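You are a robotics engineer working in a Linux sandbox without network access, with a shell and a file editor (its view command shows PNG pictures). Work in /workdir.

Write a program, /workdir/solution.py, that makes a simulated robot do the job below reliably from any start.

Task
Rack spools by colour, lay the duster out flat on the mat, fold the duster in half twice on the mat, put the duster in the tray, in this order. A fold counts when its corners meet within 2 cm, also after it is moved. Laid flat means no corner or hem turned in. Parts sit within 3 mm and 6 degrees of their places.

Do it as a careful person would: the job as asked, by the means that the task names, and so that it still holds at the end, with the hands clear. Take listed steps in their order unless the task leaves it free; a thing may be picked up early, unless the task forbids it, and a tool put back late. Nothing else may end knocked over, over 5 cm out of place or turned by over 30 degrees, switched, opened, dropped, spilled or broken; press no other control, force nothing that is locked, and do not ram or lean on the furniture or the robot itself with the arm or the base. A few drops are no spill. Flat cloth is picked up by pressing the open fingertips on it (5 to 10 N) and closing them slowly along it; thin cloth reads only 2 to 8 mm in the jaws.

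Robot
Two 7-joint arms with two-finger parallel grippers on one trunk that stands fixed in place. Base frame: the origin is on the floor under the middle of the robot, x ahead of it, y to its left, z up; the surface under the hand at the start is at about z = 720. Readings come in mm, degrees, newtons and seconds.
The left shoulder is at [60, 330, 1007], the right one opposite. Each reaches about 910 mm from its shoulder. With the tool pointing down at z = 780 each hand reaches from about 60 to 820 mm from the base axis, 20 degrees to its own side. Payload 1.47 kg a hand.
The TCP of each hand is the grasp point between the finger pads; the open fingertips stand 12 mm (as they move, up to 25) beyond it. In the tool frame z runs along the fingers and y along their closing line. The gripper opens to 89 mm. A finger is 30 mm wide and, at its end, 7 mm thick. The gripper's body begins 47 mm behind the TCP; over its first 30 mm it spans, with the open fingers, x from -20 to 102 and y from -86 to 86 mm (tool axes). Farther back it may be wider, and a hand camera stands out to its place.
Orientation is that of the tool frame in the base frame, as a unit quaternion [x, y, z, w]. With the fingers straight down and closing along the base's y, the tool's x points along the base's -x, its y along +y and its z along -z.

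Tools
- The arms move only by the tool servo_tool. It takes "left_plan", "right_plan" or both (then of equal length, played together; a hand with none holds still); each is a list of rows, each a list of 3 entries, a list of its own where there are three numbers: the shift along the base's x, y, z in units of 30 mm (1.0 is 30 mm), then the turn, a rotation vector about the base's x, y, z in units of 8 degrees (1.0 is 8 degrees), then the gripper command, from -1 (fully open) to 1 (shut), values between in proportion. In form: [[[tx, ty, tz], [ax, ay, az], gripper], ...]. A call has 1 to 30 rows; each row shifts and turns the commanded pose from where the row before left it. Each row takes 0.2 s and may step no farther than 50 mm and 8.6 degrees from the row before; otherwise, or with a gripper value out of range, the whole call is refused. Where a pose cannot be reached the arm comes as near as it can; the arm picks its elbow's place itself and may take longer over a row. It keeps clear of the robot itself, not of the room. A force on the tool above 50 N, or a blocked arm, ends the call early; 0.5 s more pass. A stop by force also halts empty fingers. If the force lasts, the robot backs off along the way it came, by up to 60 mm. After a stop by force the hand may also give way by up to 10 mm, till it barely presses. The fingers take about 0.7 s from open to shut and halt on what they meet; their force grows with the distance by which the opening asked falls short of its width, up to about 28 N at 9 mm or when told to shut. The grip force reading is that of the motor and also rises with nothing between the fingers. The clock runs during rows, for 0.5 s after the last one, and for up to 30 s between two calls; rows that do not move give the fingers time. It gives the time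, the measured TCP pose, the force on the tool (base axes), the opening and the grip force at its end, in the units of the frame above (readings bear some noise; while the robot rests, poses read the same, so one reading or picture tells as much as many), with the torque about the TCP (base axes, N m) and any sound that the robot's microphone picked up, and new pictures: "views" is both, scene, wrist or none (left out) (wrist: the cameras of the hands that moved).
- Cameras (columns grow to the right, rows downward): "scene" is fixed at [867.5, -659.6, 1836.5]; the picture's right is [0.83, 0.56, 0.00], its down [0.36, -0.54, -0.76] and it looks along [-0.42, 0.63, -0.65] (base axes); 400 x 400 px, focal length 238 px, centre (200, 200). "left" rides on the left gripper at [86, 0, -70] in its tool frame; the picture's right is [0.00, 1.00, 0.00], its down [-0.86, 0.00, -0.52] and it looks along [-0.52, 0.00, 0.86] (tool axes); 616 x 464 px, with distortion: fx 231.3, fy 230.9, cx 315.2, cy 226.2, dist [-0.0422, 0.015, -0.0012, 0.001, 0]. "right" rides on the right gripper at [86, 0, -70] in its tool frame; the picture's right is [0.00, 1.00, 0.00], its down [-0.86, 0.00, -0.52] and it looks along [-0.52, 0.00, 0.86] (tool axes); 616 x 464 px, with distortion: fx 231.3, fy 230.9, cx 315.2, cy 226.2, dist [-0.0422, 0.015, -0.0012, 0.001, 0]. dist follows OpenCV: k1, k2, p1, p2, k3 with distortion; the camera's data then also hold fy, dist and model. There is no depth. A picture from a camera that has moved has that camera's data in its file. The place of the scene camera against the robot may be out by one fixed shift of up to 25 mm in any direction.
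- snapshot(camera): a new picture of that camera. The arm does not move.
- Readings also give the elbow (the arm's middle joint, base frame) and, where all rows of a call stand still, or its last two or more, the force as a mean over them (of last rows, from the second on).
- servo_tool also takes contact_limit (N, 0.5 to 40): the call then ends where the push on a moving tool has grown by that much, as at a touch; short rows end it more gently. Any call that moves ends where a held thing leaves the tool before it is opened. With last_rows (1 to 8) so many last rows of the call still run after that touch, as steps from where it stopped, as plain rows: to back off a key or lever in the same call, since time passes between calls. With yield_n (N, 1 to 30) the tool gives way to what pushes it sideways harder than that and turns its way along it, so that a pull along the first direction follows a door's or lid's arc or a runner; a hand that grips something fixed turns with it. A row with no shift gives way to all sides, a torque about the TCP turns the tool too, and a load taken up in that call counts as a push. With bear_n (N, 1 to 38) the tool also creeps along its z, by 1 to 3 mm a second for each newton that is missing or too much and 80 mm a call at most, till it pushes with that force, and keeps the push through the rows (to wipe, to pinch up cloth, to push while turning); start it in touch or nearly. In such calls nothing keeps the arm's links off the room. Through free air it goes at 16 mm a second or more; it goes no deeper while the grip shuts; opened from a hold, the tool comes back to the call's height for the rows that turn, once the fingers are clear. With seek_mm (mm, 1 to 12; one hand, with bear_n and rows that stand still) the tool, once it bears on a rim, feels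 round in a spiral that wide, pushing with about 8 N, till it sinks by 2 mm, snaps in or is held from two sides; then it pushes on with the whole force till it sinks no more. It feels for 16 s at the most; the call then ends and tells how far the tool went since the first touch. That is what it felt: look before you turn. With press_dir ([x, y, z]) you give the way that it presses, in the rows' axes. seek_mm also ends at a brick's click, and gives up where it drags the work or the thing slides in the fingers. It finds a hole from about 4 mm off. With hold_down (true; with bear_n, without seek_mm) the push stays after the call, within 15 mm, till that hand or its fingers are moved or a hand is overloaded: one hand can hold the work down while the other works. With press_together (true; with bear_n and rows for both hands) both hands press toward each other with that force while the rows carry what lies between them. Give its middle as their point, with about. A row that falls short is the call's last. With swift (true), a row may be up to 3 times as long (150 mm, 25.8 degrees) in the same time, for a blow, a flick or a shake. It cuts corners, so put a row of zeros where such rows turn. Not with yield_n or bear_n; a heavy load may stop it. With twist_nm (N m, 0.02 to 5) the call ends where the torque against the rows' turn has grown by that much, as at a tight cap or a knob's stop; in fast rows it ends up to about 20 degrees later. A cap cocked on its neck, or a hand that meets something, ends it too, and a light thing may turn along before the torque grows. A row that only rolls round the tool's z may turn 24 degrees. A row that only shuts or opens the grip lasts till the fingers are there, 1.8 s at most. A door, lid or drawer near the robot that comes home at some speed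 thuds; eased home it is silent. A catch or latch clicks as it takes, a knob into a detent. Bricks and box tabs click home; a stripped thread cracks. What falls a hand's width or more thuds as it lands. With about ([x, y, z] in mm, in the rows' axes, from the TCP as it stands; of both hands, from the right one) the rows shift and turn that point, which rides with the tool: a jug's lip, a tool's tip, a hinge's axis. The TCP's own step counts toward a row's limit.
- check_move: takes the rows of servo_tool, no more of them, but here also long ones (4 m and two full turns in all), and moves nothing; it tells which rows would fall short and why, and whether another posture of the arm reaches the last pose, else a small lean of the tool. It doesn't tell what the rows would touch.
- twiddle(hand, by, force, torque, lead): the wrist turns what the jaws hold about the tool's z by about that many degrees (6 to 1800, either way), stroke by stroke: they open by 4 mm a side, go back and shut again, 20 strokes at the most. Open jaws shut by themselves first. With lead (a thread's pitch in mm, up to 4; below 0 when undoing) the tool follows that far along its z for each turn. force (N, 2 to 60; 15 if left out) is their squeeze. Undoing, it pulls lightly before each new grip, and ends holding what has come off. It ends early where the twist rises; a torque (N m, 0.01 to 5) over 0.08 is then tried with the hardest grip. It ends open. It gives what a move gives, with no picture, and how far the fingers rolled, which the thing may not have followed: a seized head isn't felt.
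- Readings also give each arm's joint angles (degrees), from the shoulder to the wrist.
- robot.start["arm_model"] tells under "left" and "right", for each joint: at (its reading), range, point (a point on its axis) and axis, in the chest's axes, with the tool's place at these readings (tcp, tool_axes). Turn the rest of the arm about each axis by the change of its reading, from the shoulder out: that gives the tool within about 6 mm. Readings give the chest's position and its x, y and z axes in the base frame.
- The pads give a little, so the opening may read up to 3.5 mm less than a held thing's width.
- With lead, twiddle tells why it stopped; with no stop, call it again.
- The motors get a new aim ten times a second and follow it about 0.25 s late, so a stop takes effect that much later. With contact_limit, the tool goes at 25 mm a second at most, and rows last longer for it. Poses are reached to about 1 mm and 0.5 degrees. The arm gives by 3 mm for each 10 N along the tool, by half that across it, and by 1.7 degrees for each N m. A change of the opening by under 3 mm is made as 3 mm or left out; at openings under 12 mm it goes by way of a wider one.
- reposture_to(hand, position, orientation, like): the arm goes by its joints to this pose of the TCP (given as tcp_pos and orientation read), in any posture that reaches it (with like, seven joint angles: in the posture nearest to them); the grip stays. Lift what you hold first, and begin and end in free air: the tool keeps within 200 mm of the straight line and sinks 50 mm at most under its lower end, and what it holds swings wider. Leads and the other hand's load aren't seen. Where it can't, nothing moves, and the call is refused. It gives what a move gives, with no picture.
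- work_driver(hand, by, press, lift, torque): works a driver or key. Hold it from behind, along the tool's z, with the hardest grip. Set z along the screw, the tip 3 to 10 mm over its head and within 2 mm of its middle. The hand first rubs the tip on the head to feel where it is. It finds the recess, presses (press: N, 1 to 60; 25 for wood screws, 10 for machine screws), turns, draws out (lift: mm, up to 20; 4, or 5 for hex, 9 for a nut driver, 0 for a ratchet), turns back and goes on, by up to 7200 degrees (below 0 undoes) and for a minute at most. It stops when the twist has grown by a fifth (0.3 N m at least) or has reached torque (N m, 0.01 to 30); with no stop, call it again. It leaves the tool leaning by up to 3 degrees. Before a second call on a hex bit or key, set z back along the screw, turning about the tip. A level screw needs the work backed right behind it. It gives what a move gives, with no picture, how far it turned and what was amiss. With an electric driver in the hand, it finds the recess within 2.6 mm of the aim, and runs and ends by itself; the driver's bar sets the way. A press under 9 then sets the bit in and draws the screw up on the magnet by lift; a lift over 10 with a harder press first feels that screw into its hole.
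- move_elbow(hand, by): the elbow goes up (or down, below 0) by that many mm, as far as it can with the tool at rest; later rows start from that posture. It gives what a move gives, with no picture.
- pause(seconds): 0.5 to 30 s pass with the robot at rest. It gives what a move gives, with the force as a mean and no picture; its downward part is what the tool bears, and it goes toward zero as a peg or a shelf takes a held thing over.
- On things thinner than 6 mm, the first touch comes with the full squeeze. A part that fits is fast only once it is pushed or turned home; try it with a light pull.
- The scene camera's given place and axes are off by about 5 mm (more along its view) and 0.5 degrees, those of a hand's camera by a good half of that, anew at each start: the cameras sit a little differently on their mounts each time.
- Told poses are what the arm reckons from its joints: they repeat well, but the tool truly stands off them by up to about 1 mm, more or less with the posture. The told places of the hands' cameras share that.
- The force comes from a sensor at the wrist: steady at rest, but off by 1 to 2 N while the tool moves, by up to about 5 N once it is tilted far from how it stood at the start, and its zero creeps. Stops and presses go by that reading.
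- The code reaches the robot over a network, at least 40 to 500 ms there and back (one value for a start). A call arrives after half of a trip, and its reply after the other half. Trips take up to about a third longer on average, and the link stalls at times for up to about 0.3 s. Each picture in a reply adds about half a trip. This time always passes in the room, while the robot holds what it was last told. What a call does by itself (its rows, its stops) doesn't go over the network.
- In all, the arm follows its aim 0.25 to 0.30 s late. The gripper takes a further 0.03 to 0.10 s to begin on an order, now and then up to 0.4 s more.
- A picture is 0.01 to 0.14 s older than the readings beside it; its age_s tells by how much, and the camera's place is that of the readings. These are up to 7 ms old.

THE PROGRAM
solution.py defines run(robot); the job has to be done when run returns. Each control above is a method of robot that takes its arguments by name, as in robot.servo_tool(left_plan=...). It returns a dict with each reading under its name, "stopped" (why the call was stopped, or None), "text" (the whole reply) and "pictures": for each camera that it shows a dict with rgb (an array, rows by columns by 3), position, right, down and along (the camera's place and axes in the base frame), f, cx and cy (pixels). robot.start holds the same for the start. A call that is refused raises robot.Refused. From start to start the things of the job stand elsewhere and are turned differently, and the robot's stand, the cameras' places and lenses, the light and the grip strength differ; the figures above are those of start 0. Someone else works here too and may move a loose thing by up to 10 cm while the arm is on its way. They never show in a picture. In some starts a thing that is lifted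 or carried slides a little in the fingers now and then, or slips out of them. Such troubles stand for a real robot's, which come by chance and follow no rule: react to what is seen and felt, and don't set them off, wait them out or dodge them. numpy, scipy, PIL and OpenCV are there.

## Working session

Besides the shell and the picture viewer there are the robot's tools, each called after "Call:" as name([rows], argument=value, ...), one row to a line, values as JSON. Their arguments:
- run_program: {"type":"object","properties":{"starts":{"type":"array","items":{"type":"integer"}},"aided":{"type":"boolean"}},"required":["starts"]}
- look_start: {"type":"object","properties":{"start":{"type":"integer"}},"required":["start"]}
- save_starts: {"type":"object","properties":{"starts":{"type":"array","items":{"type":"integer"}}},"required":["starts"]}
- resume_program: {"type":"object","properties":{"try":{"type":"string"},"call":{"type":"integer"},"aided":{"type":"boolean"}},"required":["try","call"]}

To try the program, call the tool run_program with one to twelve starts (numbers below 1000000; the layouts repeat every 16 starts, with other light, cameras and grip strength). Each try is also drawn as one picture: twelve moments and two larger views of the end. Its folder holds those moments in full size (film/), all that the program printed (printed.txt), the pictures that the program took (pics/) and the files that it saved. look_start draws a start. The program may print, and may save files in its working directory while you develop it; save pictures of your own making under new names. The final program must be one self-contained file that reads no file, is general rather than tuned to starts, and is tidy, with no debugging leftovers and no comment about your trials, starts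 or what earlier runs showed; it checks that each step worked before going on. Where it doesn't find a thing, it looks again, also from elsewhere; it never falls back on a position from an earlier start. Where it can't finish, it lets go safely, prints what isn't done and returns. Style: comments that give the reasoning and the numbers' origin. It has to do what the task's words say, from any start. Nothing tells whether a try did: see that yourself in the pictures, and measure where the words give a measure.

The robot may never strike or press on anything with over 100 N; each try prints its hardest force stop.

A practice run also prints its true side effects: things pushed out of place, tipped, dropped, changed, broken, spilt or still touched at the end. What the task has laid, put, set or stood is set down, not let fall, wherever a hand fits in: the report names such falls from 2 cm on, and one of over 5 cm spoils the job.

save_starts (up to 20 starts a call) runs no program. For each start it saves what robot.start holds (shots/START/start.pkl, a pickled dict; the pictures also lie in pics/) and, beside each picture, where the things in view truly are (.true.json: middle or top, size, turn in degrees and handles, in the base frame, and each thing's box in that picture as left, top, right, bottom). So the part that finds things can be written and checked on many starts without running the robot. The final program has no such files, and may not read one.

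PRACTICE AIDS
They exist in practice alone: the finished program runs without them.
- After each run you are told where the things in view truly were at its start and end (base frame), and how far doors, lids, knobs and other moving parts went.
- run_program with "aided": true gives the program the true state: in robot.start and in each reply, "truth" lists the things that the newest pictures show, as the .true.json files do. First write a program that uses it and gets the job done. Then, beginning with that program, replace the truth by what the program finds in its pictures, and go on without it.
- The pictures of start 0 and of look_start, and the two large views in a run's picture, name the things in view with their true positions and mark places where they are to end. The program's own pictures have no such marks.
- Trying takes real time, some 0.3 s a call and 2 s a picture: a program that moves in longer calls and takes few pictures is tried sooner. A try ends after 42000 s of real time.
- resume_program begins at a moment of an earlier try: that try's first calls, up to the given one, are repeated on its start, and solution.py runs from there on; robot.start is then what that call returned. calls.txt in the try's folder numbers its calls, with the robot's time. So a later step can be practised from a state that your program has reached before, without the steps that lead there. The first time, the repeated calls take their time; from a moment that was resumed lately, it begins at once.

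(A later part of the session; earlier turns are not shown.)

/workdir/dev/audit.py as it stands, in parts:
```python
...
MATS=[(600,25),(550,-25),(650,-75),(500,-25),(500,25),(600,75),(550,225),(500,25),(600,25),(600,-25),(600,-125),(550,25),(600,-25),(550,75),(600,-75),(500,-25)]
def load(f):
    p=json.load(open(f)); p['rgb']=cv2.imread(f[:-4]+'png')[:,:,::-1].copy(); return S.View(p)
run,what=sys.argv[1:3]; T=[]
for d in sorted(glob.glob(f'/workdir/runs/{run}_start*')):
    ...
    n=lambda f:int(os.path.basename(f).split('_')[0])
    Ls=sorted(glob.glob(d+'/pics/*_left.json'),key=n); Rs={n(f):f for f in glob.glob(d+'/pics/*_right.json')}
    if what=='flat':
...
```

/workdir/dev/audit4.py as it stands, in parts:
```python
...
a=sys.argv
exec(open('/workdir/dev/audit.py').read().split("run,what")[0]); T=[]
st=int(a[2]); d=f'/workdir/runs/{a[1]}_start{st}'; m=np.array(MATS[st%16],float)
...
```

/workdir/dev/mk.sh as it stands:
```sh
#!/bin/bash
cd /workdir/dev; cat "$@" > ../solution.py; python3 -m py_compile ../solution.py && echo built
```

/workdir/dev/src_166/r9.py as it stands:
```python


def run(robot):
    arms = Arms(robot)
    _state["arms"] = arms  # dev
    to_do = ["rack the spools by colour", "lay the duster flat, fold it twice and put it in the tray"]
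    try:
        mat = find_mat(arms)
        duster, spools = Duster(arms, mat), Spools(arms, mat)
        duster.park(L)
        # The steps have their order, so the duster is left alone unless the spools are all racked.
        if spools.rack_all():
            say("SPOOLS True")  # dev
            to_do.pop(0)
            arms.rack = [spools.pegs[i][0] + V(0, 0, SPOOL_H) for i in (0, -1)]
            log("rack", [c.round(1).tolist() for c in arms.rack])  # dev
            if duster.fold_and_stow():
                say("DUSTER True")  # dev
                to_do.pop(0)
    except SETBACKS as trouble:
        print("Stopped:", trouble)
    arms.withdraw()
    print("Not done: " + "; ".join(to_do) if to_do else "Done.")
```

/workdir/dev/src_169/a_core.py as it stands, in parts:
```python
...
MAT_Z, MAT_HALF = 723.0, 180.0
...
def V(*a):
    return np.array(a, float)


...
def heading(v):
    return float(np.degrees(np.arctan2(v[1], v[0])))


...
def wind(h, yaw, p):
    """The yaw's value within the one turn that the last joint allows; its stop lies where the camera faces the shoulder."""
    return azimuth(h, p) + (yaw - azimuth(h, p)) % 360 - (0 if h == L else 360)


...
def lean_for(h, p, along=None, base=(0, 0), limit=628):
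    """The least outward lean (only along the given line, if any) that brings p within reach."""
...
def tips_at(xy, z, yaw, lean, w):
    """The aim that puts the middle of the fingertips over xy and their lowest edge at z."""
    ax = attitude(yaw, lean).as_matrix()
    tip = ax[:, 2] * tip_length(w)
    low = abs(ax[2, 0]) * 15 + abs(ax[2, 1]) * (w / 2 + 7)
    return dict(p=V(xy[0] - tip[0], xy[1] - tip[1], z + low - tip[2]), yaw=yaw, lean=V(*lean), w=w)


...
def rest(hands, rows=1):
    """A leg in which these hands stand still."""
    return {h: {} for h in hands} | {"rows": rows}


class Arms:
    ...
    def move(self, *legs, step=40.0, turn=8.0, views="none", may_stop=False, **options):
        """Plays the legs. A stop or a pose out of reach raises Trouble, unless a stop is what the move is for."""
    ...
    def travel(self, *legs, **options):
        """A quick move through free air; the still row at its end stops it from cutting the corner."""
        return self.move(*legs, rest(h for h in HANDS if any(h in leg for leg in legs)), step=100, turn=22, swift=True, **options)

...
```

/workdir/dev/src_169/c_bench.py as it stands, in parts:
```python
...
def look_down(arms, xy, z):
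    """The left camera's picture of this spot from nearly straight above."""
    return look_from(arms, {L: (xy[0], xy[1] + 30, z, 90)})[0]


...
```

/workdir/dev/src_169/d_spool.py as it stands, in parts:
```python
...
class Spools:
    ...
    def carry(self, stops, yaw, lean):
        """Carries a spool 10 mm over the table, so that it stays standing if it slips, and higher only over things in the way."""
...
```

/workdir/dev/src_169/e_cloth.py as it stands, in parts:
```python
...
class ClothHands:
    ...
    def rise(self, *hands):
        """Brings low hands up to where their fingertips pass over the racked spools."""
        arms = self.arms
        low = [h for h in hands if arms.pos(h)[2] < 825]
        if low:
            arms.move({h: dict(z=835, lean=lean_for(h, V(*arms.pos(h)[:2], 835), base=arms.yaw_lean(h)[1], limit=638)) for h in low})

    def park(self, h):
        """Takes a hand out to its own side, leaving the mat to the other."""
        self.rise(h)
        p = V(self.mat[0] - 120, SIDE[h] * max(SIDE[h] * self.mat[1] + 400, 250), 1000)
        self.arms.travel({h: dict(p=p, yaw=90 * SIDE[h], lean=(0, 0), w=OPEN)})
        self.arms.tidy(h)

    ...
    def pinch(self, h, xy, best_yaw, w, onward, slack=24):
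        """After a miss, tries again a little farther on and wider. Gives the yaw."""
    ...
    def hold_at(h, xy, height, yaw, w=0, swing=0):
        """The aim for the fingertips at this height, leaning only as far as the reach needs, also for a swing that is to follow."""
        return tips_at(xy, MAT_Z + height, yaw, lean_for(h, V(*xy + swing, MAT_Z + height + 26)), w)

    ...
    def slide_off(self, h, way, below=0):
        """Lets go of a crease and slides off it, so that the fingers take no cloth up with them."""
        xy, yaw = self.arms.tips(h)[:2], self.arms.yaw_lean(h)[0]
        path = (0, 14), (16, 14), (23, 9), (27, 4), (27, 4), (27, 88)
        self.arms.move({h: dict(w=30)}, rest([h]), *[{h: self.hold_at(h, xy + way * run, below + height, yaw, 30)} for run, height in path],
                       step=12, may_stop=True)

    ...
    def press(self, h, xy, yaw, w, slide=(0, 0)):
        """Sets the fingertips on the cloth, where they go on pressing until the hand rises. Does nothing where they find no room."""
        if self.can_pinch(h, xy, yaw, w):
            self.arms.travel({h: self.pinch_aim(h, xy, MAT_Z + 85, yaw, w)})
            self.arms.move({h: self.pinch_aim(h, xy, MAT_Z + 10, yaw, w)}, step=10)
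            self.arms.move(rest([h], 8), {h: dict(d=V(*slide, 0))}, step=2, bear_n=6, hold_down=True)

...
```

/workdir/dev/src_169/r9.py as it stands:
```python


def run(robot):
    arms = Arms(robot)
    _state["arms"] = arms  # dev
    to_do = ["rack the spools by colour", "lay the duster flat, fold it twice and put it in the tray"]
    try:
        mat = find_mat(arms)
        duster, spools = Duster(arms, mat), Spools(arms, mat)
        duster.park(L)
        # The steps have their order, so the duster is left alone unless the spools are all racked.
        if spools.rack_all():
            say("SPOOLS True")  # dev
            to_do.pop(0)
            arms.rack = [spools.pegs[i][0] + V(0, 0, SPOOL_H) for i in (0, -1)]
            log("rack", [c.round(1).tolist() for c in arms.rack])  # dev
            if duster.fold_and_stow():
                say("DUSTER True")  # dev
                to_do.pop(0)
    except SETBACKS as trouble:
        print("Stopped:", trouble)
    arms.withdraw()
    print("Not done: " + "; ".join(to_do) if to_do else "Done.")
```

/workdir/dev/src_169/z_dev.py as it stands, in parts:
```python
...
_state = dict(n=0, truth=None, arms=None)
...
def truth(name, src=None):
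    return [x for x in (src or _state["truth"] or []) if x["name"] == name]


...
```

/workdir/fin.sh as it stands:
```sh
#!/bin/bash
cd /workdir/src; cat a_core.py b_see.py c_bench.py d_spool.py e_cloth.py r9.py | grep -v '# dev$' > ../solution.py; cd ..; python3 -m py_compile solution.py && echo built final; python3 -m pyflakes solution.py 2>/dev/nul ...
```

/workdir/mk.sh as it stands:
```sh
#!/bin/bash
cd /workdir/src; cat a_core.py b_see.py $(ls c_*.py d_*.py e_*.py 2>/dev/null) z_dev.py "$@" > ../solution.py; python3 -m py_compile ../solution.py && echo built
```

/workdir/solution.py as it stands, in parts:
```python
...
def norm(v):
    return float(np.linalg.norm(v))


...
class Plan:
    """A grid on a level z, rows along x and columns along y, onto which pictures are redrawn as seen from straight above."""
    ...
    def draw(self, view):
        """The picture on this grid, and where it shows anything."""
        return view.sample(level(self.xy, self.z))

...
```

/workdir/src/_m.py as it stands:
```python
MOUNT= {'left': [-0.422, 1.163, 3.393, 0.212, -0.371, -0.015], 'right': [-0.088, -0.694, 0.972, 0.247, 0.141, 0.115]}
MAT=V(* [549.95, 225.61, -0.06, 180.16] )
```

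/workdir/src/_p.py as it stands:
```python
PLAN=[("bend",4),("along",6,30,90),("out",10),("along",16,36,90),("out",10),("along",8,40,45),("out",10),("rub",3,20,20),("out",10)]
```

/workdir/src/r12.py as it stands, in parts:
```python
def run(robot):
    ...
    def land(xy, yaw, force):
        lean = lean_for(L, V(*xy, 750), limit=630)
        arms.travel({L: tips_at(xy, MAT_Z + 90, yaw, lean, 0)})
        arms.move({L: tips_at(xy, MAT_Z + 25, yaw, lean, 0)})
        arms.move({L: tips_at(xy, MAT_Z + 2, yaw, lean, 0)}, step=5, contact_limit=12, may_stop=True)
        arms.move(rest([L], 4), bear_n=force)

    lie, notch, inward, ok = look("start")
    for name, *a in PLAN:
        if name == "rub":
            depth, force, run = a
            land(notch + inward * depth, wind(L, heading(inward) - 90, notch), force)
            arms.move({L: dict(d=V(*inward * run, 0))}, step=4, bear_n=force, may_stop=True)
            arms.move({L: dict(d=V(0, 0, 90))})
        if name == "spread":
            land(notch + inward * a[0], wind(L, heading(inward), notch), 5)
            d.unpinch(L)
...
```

```bash
cd /workdir && python3 - <<'E'
s=open('src/r12.py').read()
s=s[:s.index("    for name, *a in PLAN:")]+'''    yaw = d.pinch(L, notch + inward * 8, heading(inward) - 90, 30, inward * 2)
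    d.park(R)
    d.carry(*[{L: d.hold_at(L, notch + inward * 150 * (1 - np.cos(a)), 8 + 110 * np.sin(a), yaw)} for a in np.radians(range(15, 181, 15))], step=25)
    d.slide_off(L, inward)

    def tip(tag):
        d.rise(L, R)
        d.park(R)
        c = V(*truth("duster")[0]["own_corners"][3])
        look_down(arms, notch + inward * 290, 850)
        c = V(*truth("duster")[0]["own_corners"][3])
        print(tag, _state["n"] + 1, c)
        return c[:2]

    c = tip("over")
    for force in (1.5, 4):
        d.press(L, c - inward * 140, wind(L, heading(-inward), c), 40)
        start, y = c - inward * 14, wind(R, heading(inward) - 90, c)
        y = wind(R, heading(inward), c)
        start = c - inward * 22
        lean = lean_for(R, V(*start, 750), limit=630)
        try:
            arms.travel({R: tips_at(start, MAT_Z + 90, y, lean, 0)})
            arms.move({R: tips_at(start, MAT_Z + 25, y, lean, 0)})
            arms.move({R: tips_at(start, MAT_Z + 2, y, lean, 0)}, step=5, contact_limit=12, may_stop=True)
            arms.move(rest([R], 4), bear_n=force)
            arms.move({R: dict(d=V(*inward * 45, 0))}, step=4, bear_n=force, may_stop=True)
            arms.move({R: dict(d=V(0, 0, 90))})
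        except Trouble as e:
            print(e)
        c = tip(f"swept {force}")
'''
open('src/r13.py','w').write(s)
E
./mk.sh r13.py _m.py
```

```text
built
```

Call:
resume_program(try="169_start214", call=360, aided=true)

```text
start 214: the program crashed; ended at 979 s after 17 calls; force stops 0; side effects: duster is still touched; picture: runs/173_start214/film.png
truly, at the start (base frame, mm): spool middle [538.0, -297.0, 746.0], turned 76.0 degrees; spool middle [386.0, -131.0, 746.0], turned 117.0 degrees; spool middle [701.0, -138.0, 746.0], turned -4.0 degrees; spool middle [538.0, -93.0, 746.0], turned -4.0 degrees; spool middle [434.0, -238.0, 746.0], turned 172.0 degrees; spool middle [615.0, -104.0, 746.0], turned -5.0 degrees; duster middle [411.0, 517.0, 736.0], its own corners [[448.0, 635.0, 721.0], [405.0, 545.0, 721.0], [372.0, 500.0, 722.0], [468.0, 520.0, 721.0]], 27% lying open; mat top [550.0, 225.0, 723.0], turned -90.0 degrees; duster tray top [680.0, 550.0, 724.0], turned -90.0 degrees; spool rack middle [555.0, -5.0, 749.0], turned -90.0 degrees; tray middle [680.0, 550.0, 731.0], turned -90.0 degrees
truly, at the end (base frame, mm): spool middle [399.0, -4.0, 764.0], turned 75.0 degrees; spool middle [461.0, -4.0, 764.0], turned 117.0 degrees; spool middle [523.0, -5.0, 764.0], turned -4.0 degrees; spool middle [585.0, -5.0, 764.0], turned -5.0 degrees; spool middle [647.0, -5.0, 764.0], turned 168.0 degrees; spool middle [709.0, -5.0, 764.0], turned -10.0 degrees; duster middle [557.0, 218.0, 726.0], its own corners [[453.0, 382.0, 739.0], [460.0, 110.0, 735.0], [730.0, 128.0, 732.0], [496.0, 164.0, 730.0]], 55% lying open; mat top [550.0, 225.0, 723.0], turned -90.0 degrees; duster tray top [680.0, 550.0, 724.0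], turned -90.0 degrees; spool rack middle [555.0, -5.0, 749.0], turned -90.0 degrees; tray middle [680.0, 550.0, 731.0], turned -90.0 degrees
start gap [ 3.  3. 15.  2.] lift 2.0 ang 129.0 fault 13.4 notch 16 tip in [ 8. -2.] 723.0
over 13 [496. 164. 730.]
out of reach
Traceback (most recent call last):
  File "solution.py", line 1907, in run
    c = tip(f"swept {force}")
  File "solution.py", line 1883, in tip
    d.rise(L, R)
    ~~~~~~^^^^^^
  File "solution.py", line 1047, in rise
    arms.move({h: dict(z=835, lean=lean_for(h, V(*arms.pos(h)[:2], 835), base=arms.yaw_lean(h)[1], limit=638)) for h in low})
    ~~~~~~~~~^^^^^^^^^^^^^^^^^^^^^^^^^^^^^^^^^^^^^^^^^^^^^^^^^^^^^^^^^^^^^^^^^^^^^^^^^^^^^^^^^^^^^^^^^^^^^^^^^^^^^^^^^^^^^^^^
  File "solution.py", line 220, in move
    rows = self.rows(legs, step, turn)
  File "solution.py", line 212, in rows
    raise Trouble("a hand has no room for its move")
<run_path>.Trouble: a hand has no room for its move
```

```bash
cd /workdir && cat runs/173_start214/log.txt | cut -c1-260 | tail -8; python3 -c "
import cv2
im=cv2.imread('runs/173_start214/p013_left.png'); cv2.imwrite('dev/v/a.png',im)"
```

```text
[8 t=956] pinch w30 | l [705, 382, 749] y137 l-0,-0 F[-3.0, -1.3, 7.4] g2.4
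   ! 17 right hand out of reach, approached as far as the arm can: row 5 (row 5: the arm would meet the other arm; short by 39.0 mm and 4.0 degrees)
   ~ room 18 left 39 -37 [591.0, 267.0, 835.0, 48.0, -0.0, -0.0, 40.0]
```

View /workdir/dev/v/a.png

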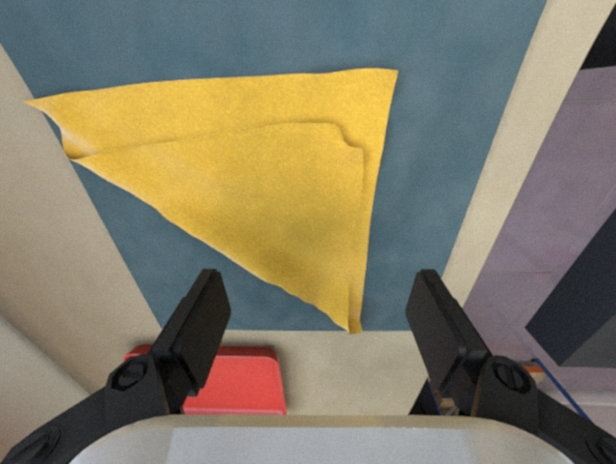

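```bash
cd /workdir && sed -i 's/d.press(L, c - inward \* 140, wind(L, heading(-inward), c), 40)/hold(c - inward * 110)/; s/    c = tip("over")/    def hold(xy):\n        y = wind(L, heading(-inward), xy)\n        arms.travel({L: tips_at(xy, MAT_Z + 85, y, inward * 15, 40)})\n        arms.move({L: tips_at(xy, MAT_Z + 10, y, inward * 15, 40)}, step=10)\n        arms.move(rest([L], 8), bear_n=8, hold_down=True)\n\n    c = tip("over")/; s/lean = lean_for(R, V(\*start, 750), limit=630)/lean = -inward * 15/' src/r13.py && ./mk.sh r13.py _m.py
```

```text
built
```

Call:
resume_program(try="169_start214", call=360, aided=true)

```text
start 214: the program crashed; ended at 978 s after 17 calls; force stops 0; side effects: duster is still touched; picture: runs/174_start214/film.png
truly, at the start (base frame, mm): spool middle [538.0, -297.0, 746.0], turned 76.0 degrees; spool middle [386.0, -131.0, 746.0], turned 117.0 degrees; spool middle [701.0, -138.0, 746.0], turned -4.0 degrees; spool middle [538.0, -93.0, 746.0], turned -4.0 degrees; spool middle [434.0, -238.0, 746.0], turned 172.0 degrees; spool middle [615.0, -104.0, 746.0], turned -5.0 degrees; duster middle [411.0, 517.0, 736.0], its own corners [[448.0, 635.0, 721.0], [405.0, 545.0, 721.0], [372.0, 500.0, 722.0], [468.0, 520.0, 721.0]], 27% lying open; mat top [550.0, 225.0, 723.0], turned -90.0 degrees; duster tray top [680.0, 550.0, 724.0], turned -90.0 degrees; spool rack middle [555.0, -5.0, 749.0], turned -90.0 degrees; tray middle [680.0, 550.0, 731.0], turned -90.0 degrees
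truly, at the end (base frame, mm): spool middle [399.0, -4.0, 764.0], turned 75.0 degrees; spool middle [461.0, -4.0, 764.0], turned 117.0 degrees; spool middle [523.0, -5.0, 764.0], turned -4.0 degrees; spool middle [585.0, -5.0, 764.0], turned -5.0 degrees; spool middle [647.0, -5.0, 764.0], turned 168.0 degrees; spool middle [709.0, -5.0, 764.0], turned -10.0 degrees; duster middle [555.0, 217.0, 726.0], its own corners [[453.0, 381.0, 739.0], [459.0, 109.0, 735.0], [729.0, 126.0, 732.0], [494.0, 162.0, 731.0]], 55% lying open; mat top [550.0, 225.0, 723.0], turned -90.0 degrees; duster tray top [680.0, 550.0, 724.0], turned -90.0 degrees; spool rack middle [555.0, -5.0, 749.0], turned -90.0 degrees; tray middle [680.0, 550.0, 731.0], turned -90.0 degrees
start gap [ 3.  2. 15.  2.] lift 2.0 ang 128.0 fault 13.4 notch 16 tip in [ 8. -2.] 723.0
over 13 [494. 162. 732.]
a hand has no room for its move
Traceback (most recent call last):
  File "solution.py", line 1913, in run
    c = tip(f"swept {force}")
  File "solution.py", line 1883, in tip
    d.rise(L, R)
    ~~~~~~^^^^^^
  File "solution.py", line 1047, in rise
    arms.move({h: dict(z=835, lean=lean_for(h, V(*arms.pos(h)[:2], 835), base=arms.yaw_lean(h)[1], limit=638)) for h in low})
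    ~~~~~~~~~^^^^^^^^^^^^^^^^^^^^^^^^^^^^^^^^^^^^^^^^^^^^^^^^^^^^^^^^^^^^^^^^^^^^^^^^^^^^^^^^^^^^^^^^^^^^^^^^^^^^^^^^^^^^^^^^
  File "solution.py", line 220, in move
    rows = self.rows(legs, step, turn)
  File "solution.py", line 212, in rows
    raise Trouble("a hand has no room for its move")
<run_path>.Trouble: a hand has no room for its move
```

```bash
cd /workdir && sed -i 's/hold(c - inward \* 110)/hold(c - inward * 135)/; s/inward \* 15\([,) ]\|$\)/inward * 30\1/' src/r13.py && grep -n 'inward \* 30' src/r13.py | cut -c1-120; ./mk.sh r13.py _m.py
```

```text
45:        arms.travel({L: tips_at(xy, MAT_Z + 85, y, inward * 30, 40)})
46:        arms.move({L: tips_at(xy, MAT_Z + 10, y, inward * 30, 40)}, step=10)
55:        lean = -inward * 30
built
```

Call:
resume_program(try="169_start214", call=360, aided=true)

```text
start 214: the program ran to its end; ended at 1016 s after 37 calls; force stops 0; side effects: none; picture: runs/175_start214/film.png
truly, at the start (base frame, mm): spool middle [538.0, -297.0, 746.0], turned 76.0 degrees; spool middle [386.0, -131.0, 746.0], turned 117.0 degrees; spool middle [701.0, -138.0, 746.0], turned -4.0 degrees; spool middle [538.0, -93.0, 746.0], turned -4.0 degrees; spool middle [434.0, -238.0, 746.0], turned 172.0 degrees; spool middle [615.0, -104.0, 746.0], turned -5.0 degrees; duster middle [411.0, 517.0, 736.0], its own corners [[448.0, 635.0, 721.0], [405.0, 545.0, 721.0], [372.0, 500.0, 722.0], [468.0, 520.0, 721.0]], 27% lying open; mat top [550.0, 225.0, 723.0], turned -90.0 degrees; duster tray top [680.0, 550.0, 724.0], turned -90.0 degrees; spool rack middle [555.0, -5.0, 749.0], turned -90.0 degrees; tray middle [680.0, 550.0, 731.0], turned -90.0 degrees
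truly, at the end (base frame, mm): spool middle [399.0, -4.0, 764.0], turned 75.0 degrees; spool middle [461.0, -4.0, 764.0], turned 117.0 degrees; spool middle [523.0, -5.0, 764.0], turned -4.0 degrees; spool middle [585.0, -5.0, 764.0], turned -5.0 degrees; spool middle [647.0, -5.0, 764.0], turned 168.0 degrees; spool middle [709.0, -5.0, 764.0], turned -10.0 degrees; duster middle [551.0, 211.0, 725.0], its own corners [[449.0, 385.0, 724.0], [459.0, 114.0, 736.0], [729.0, 128.0, 724.0], [487.0, 139.0, 731.0]], 53% lying open; mat top [550.0, 225.0, 723.0], turned -90.0 degrees; duster tray top [680.0, 550.0, 724.0], turned -90.0 degrees; spool rack middle [555.0, -5.0, 749.0], turned -90.0 degrees; tray middle [680.0, 550.0, 731.0], turned -90.0 degrees; blue shorts middle [554.0, -548.0, 740.0], its own corners (two of the hem, then the upper outer ends) [[616.0, -624.0, 751.0], [516.0, -555.0, 721.0], [619.0, -536.0, 722.0], [592.0, -643.0, 730.0]], the middle of its top edge [664.0, -604.0, 723.0], 25% lying open
start gap [ 3.  2. 15.  2.] lift 2.0 ang 129.0 fault 13.2 notch 16 tip in [ 8. -2.] 723.0
over 13 [494. 154. 734.]
swept 1.5 25 [487. 139. 732.]
swept 4 37 [487. 139. 731.]
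```

```bash
cd /workdir && python3 -c "
import cv2,numpy as np
cv2.imwrite('dev/v/a.png',np.hstack([cv2.resize(cv2.imread(f'runs/175_start214/p0{n}_left.png')[50:200,270:420],None,fx=3,fy=3,interpolation=cv2.INTER_CUBIC) for n in (13,25,37)]))"
```

```text
(no output)
```

View /workdir/dev/v/a.png

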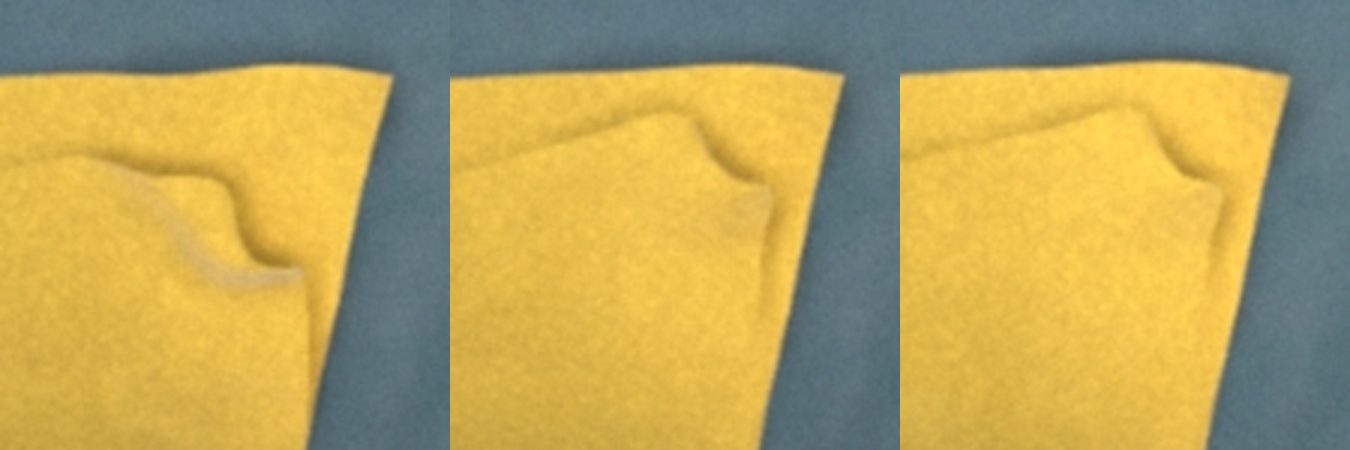

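```bash
cd /workdir && ./fin.sh && cmp solution.py runs/169_start212/solution.py && echo "identical to the tested file"; grep -nE 'open\(|# dev|TODO|truth|import (os|sys|json|time)' solution.py; python3 dev/audit.py 169 flat && cp dev/v/a.png dev/v/b.png && python3 - <<'E'
import numpy as np,cv2,glob,json,os,sys
from itertools import combinations
C={212:[[579,265,729],[579,266,728],[583,258,727],[576,265,725]],213:[[668,311,727],[668,314,726],[666,313,725],[669,315,728]],215:[[552,274,725],[550,277,725],[549,279,734],[550,276,726]],218:[[685,118,733],[684,128,736],[681,117,725],[683,119,732]],222:[[675,156,729],[674,160,729],[671,161,725],[675,162,732]],226:[[731,174,725],[730,177,726],[728,160,725],[728,166,730]],227:[[575,205,729],[570,212,725],[569,213,725],[577,207,731]],228:[[554,274,732],[556,271,733],[555,268,730],[553,269,725]],229:[[673,310,725],[667,312,725],[665,313,725],[671,314,732]],230:[[620,460,732],[619,459,731],[618,458,725],[616,459,725]],231:[[573,261,728],[578,268,725],[575,268,725],[579,264,733]]}
print({k:round(max(np.linalg.norm(np.subtract(a,b)) for a,b in combinations(v,2)),1).item() for k,v in C.items()})
exec(open('/workdir/dev/audit.py').read().split("run,what")[0]); T=[]
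for d in sorted(glob.glob('/workdir/runs/169_start*')):
    st=int(d.split('start')[-1]); m=np.array(MATS[st%16],float); n=lambda f:int(os.path.basename(f).split('_')[0])
    Rs=sorted(glob.glob(d+'/pics/*_right.json'),key=n); Ls=sorted(glob.glob(d+'/pics/*_left.json'),key=n)
    pl=S.Plan(m+(5,-230),(200,45),755,1.2)
    a=pl.draw(load(Rs[4]))[0]; b=pl.draw(load([f for f in Ls if os.path.exists(f.replace('left','right'))][-2]))[0]
    t=S.Plan(m+(130,325),(200,125),727,1.2).draw(load(Ls[-2]))[0]
    im=np.hstack([a,b,t]).transpose(1,0,2).copy(); cv2.putText(im,str(st),(3,170),0,.5,(255,255,255),1); T.append(im)
cv2.imwrite('/workdir/dev/v/a.png',np.vstack([np.hstack(T[i:i+4]) for i in range(0,12,4)])[:,:,::-1])
E
```

```text
built final
1737 solution.py
identical to the tested file
{212: 10.1, 213: 4.7, 215: 10.7, 218: 15.8, 222: 8.1, 226: 17.1, 227: 11.7, 228: 8.8, 229: 9.3, 230: 8.1, 231: 9.8}
```

View /workdir/dev/v/b.png

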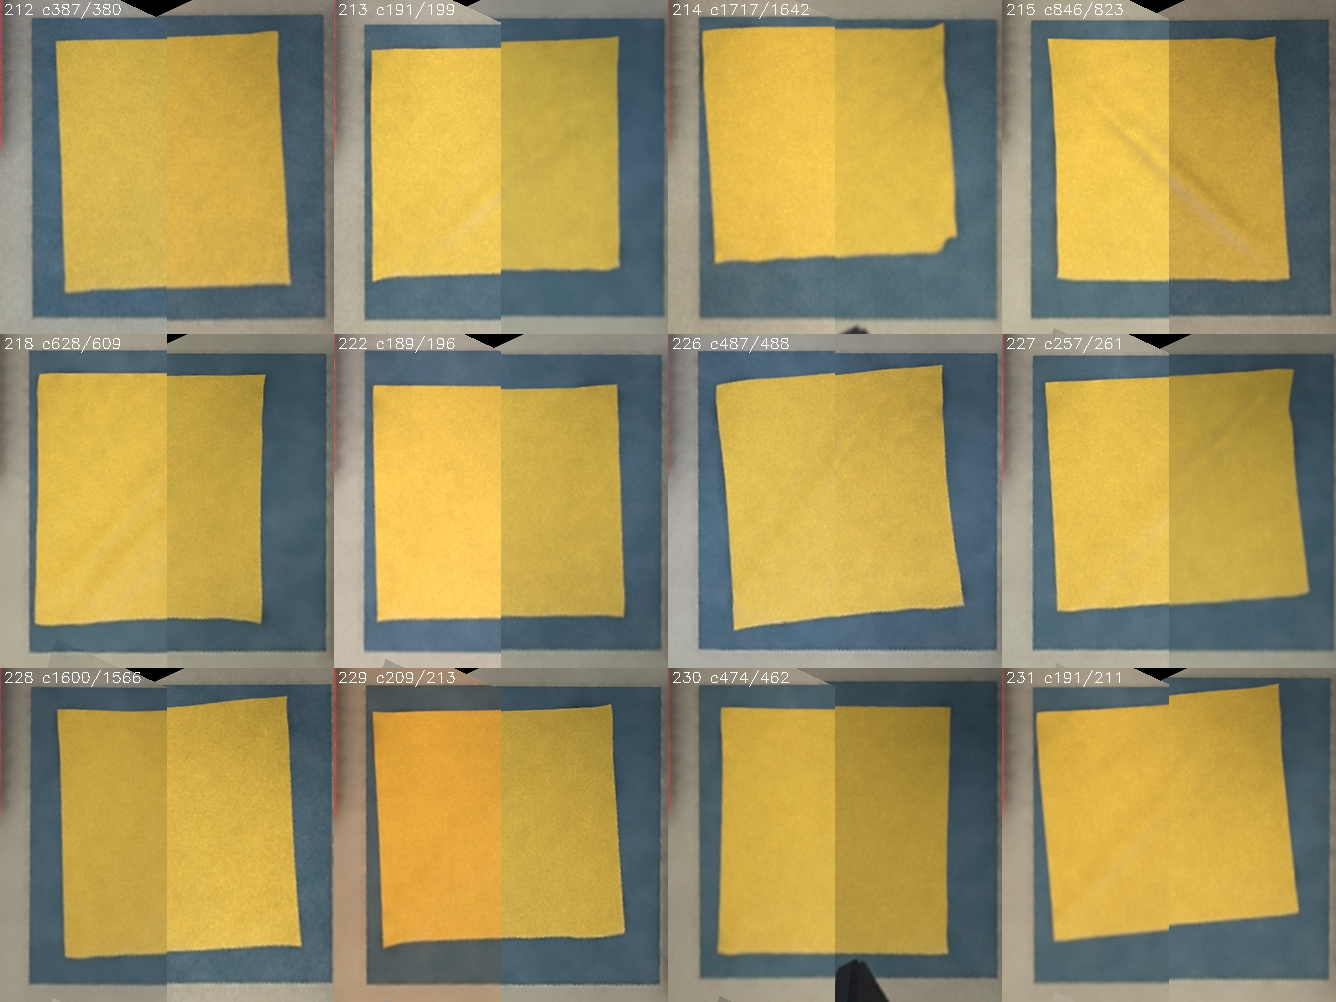

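View /workdir/dev/v/a.png

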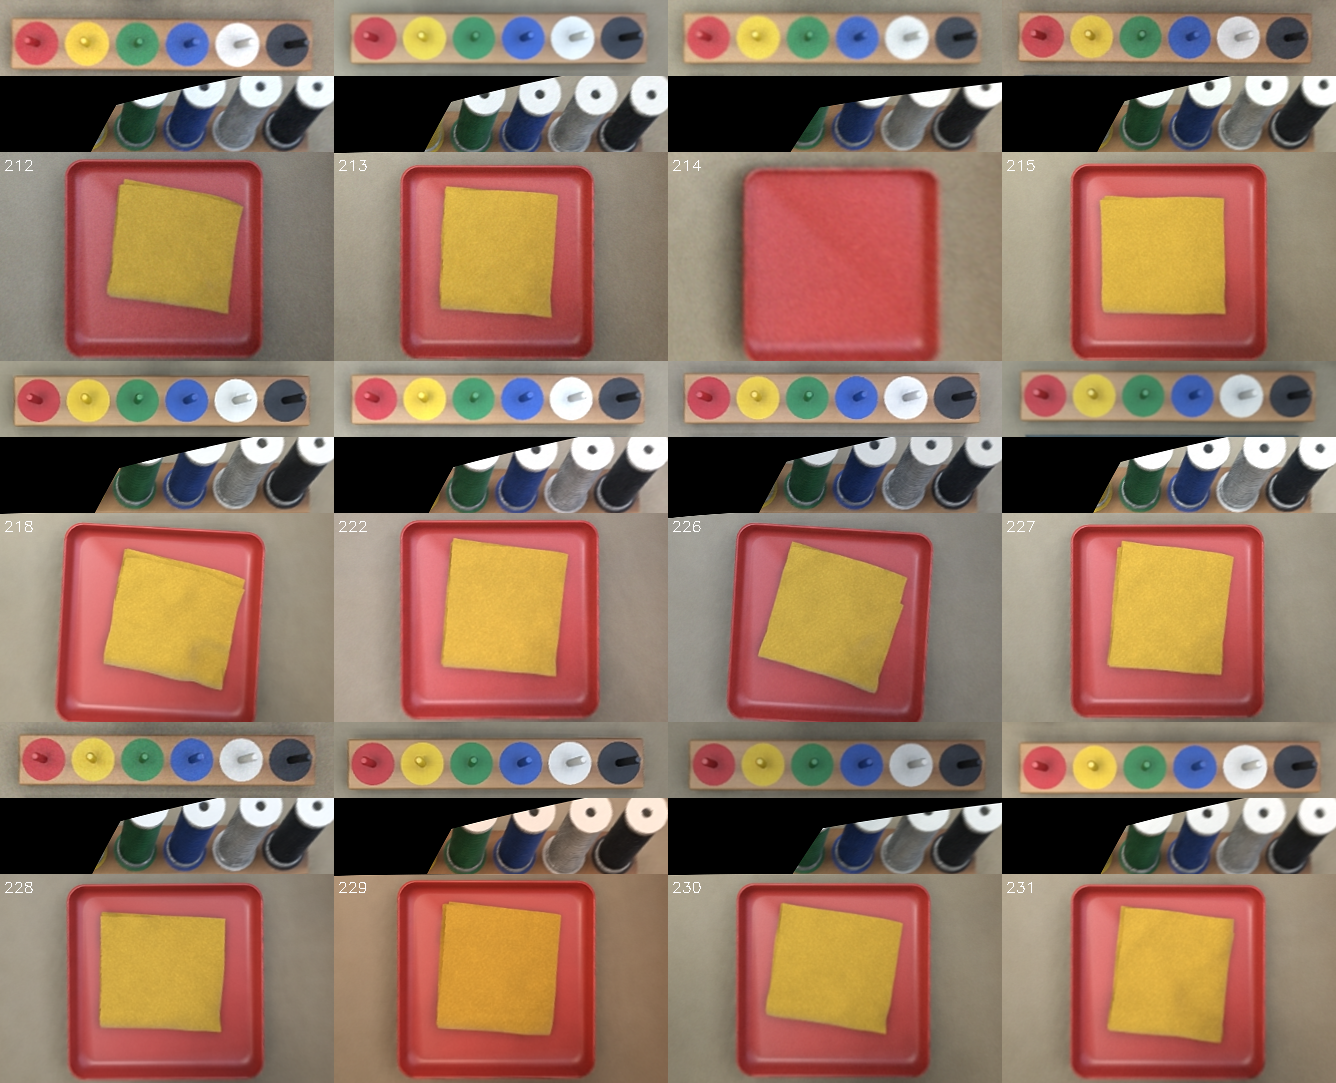

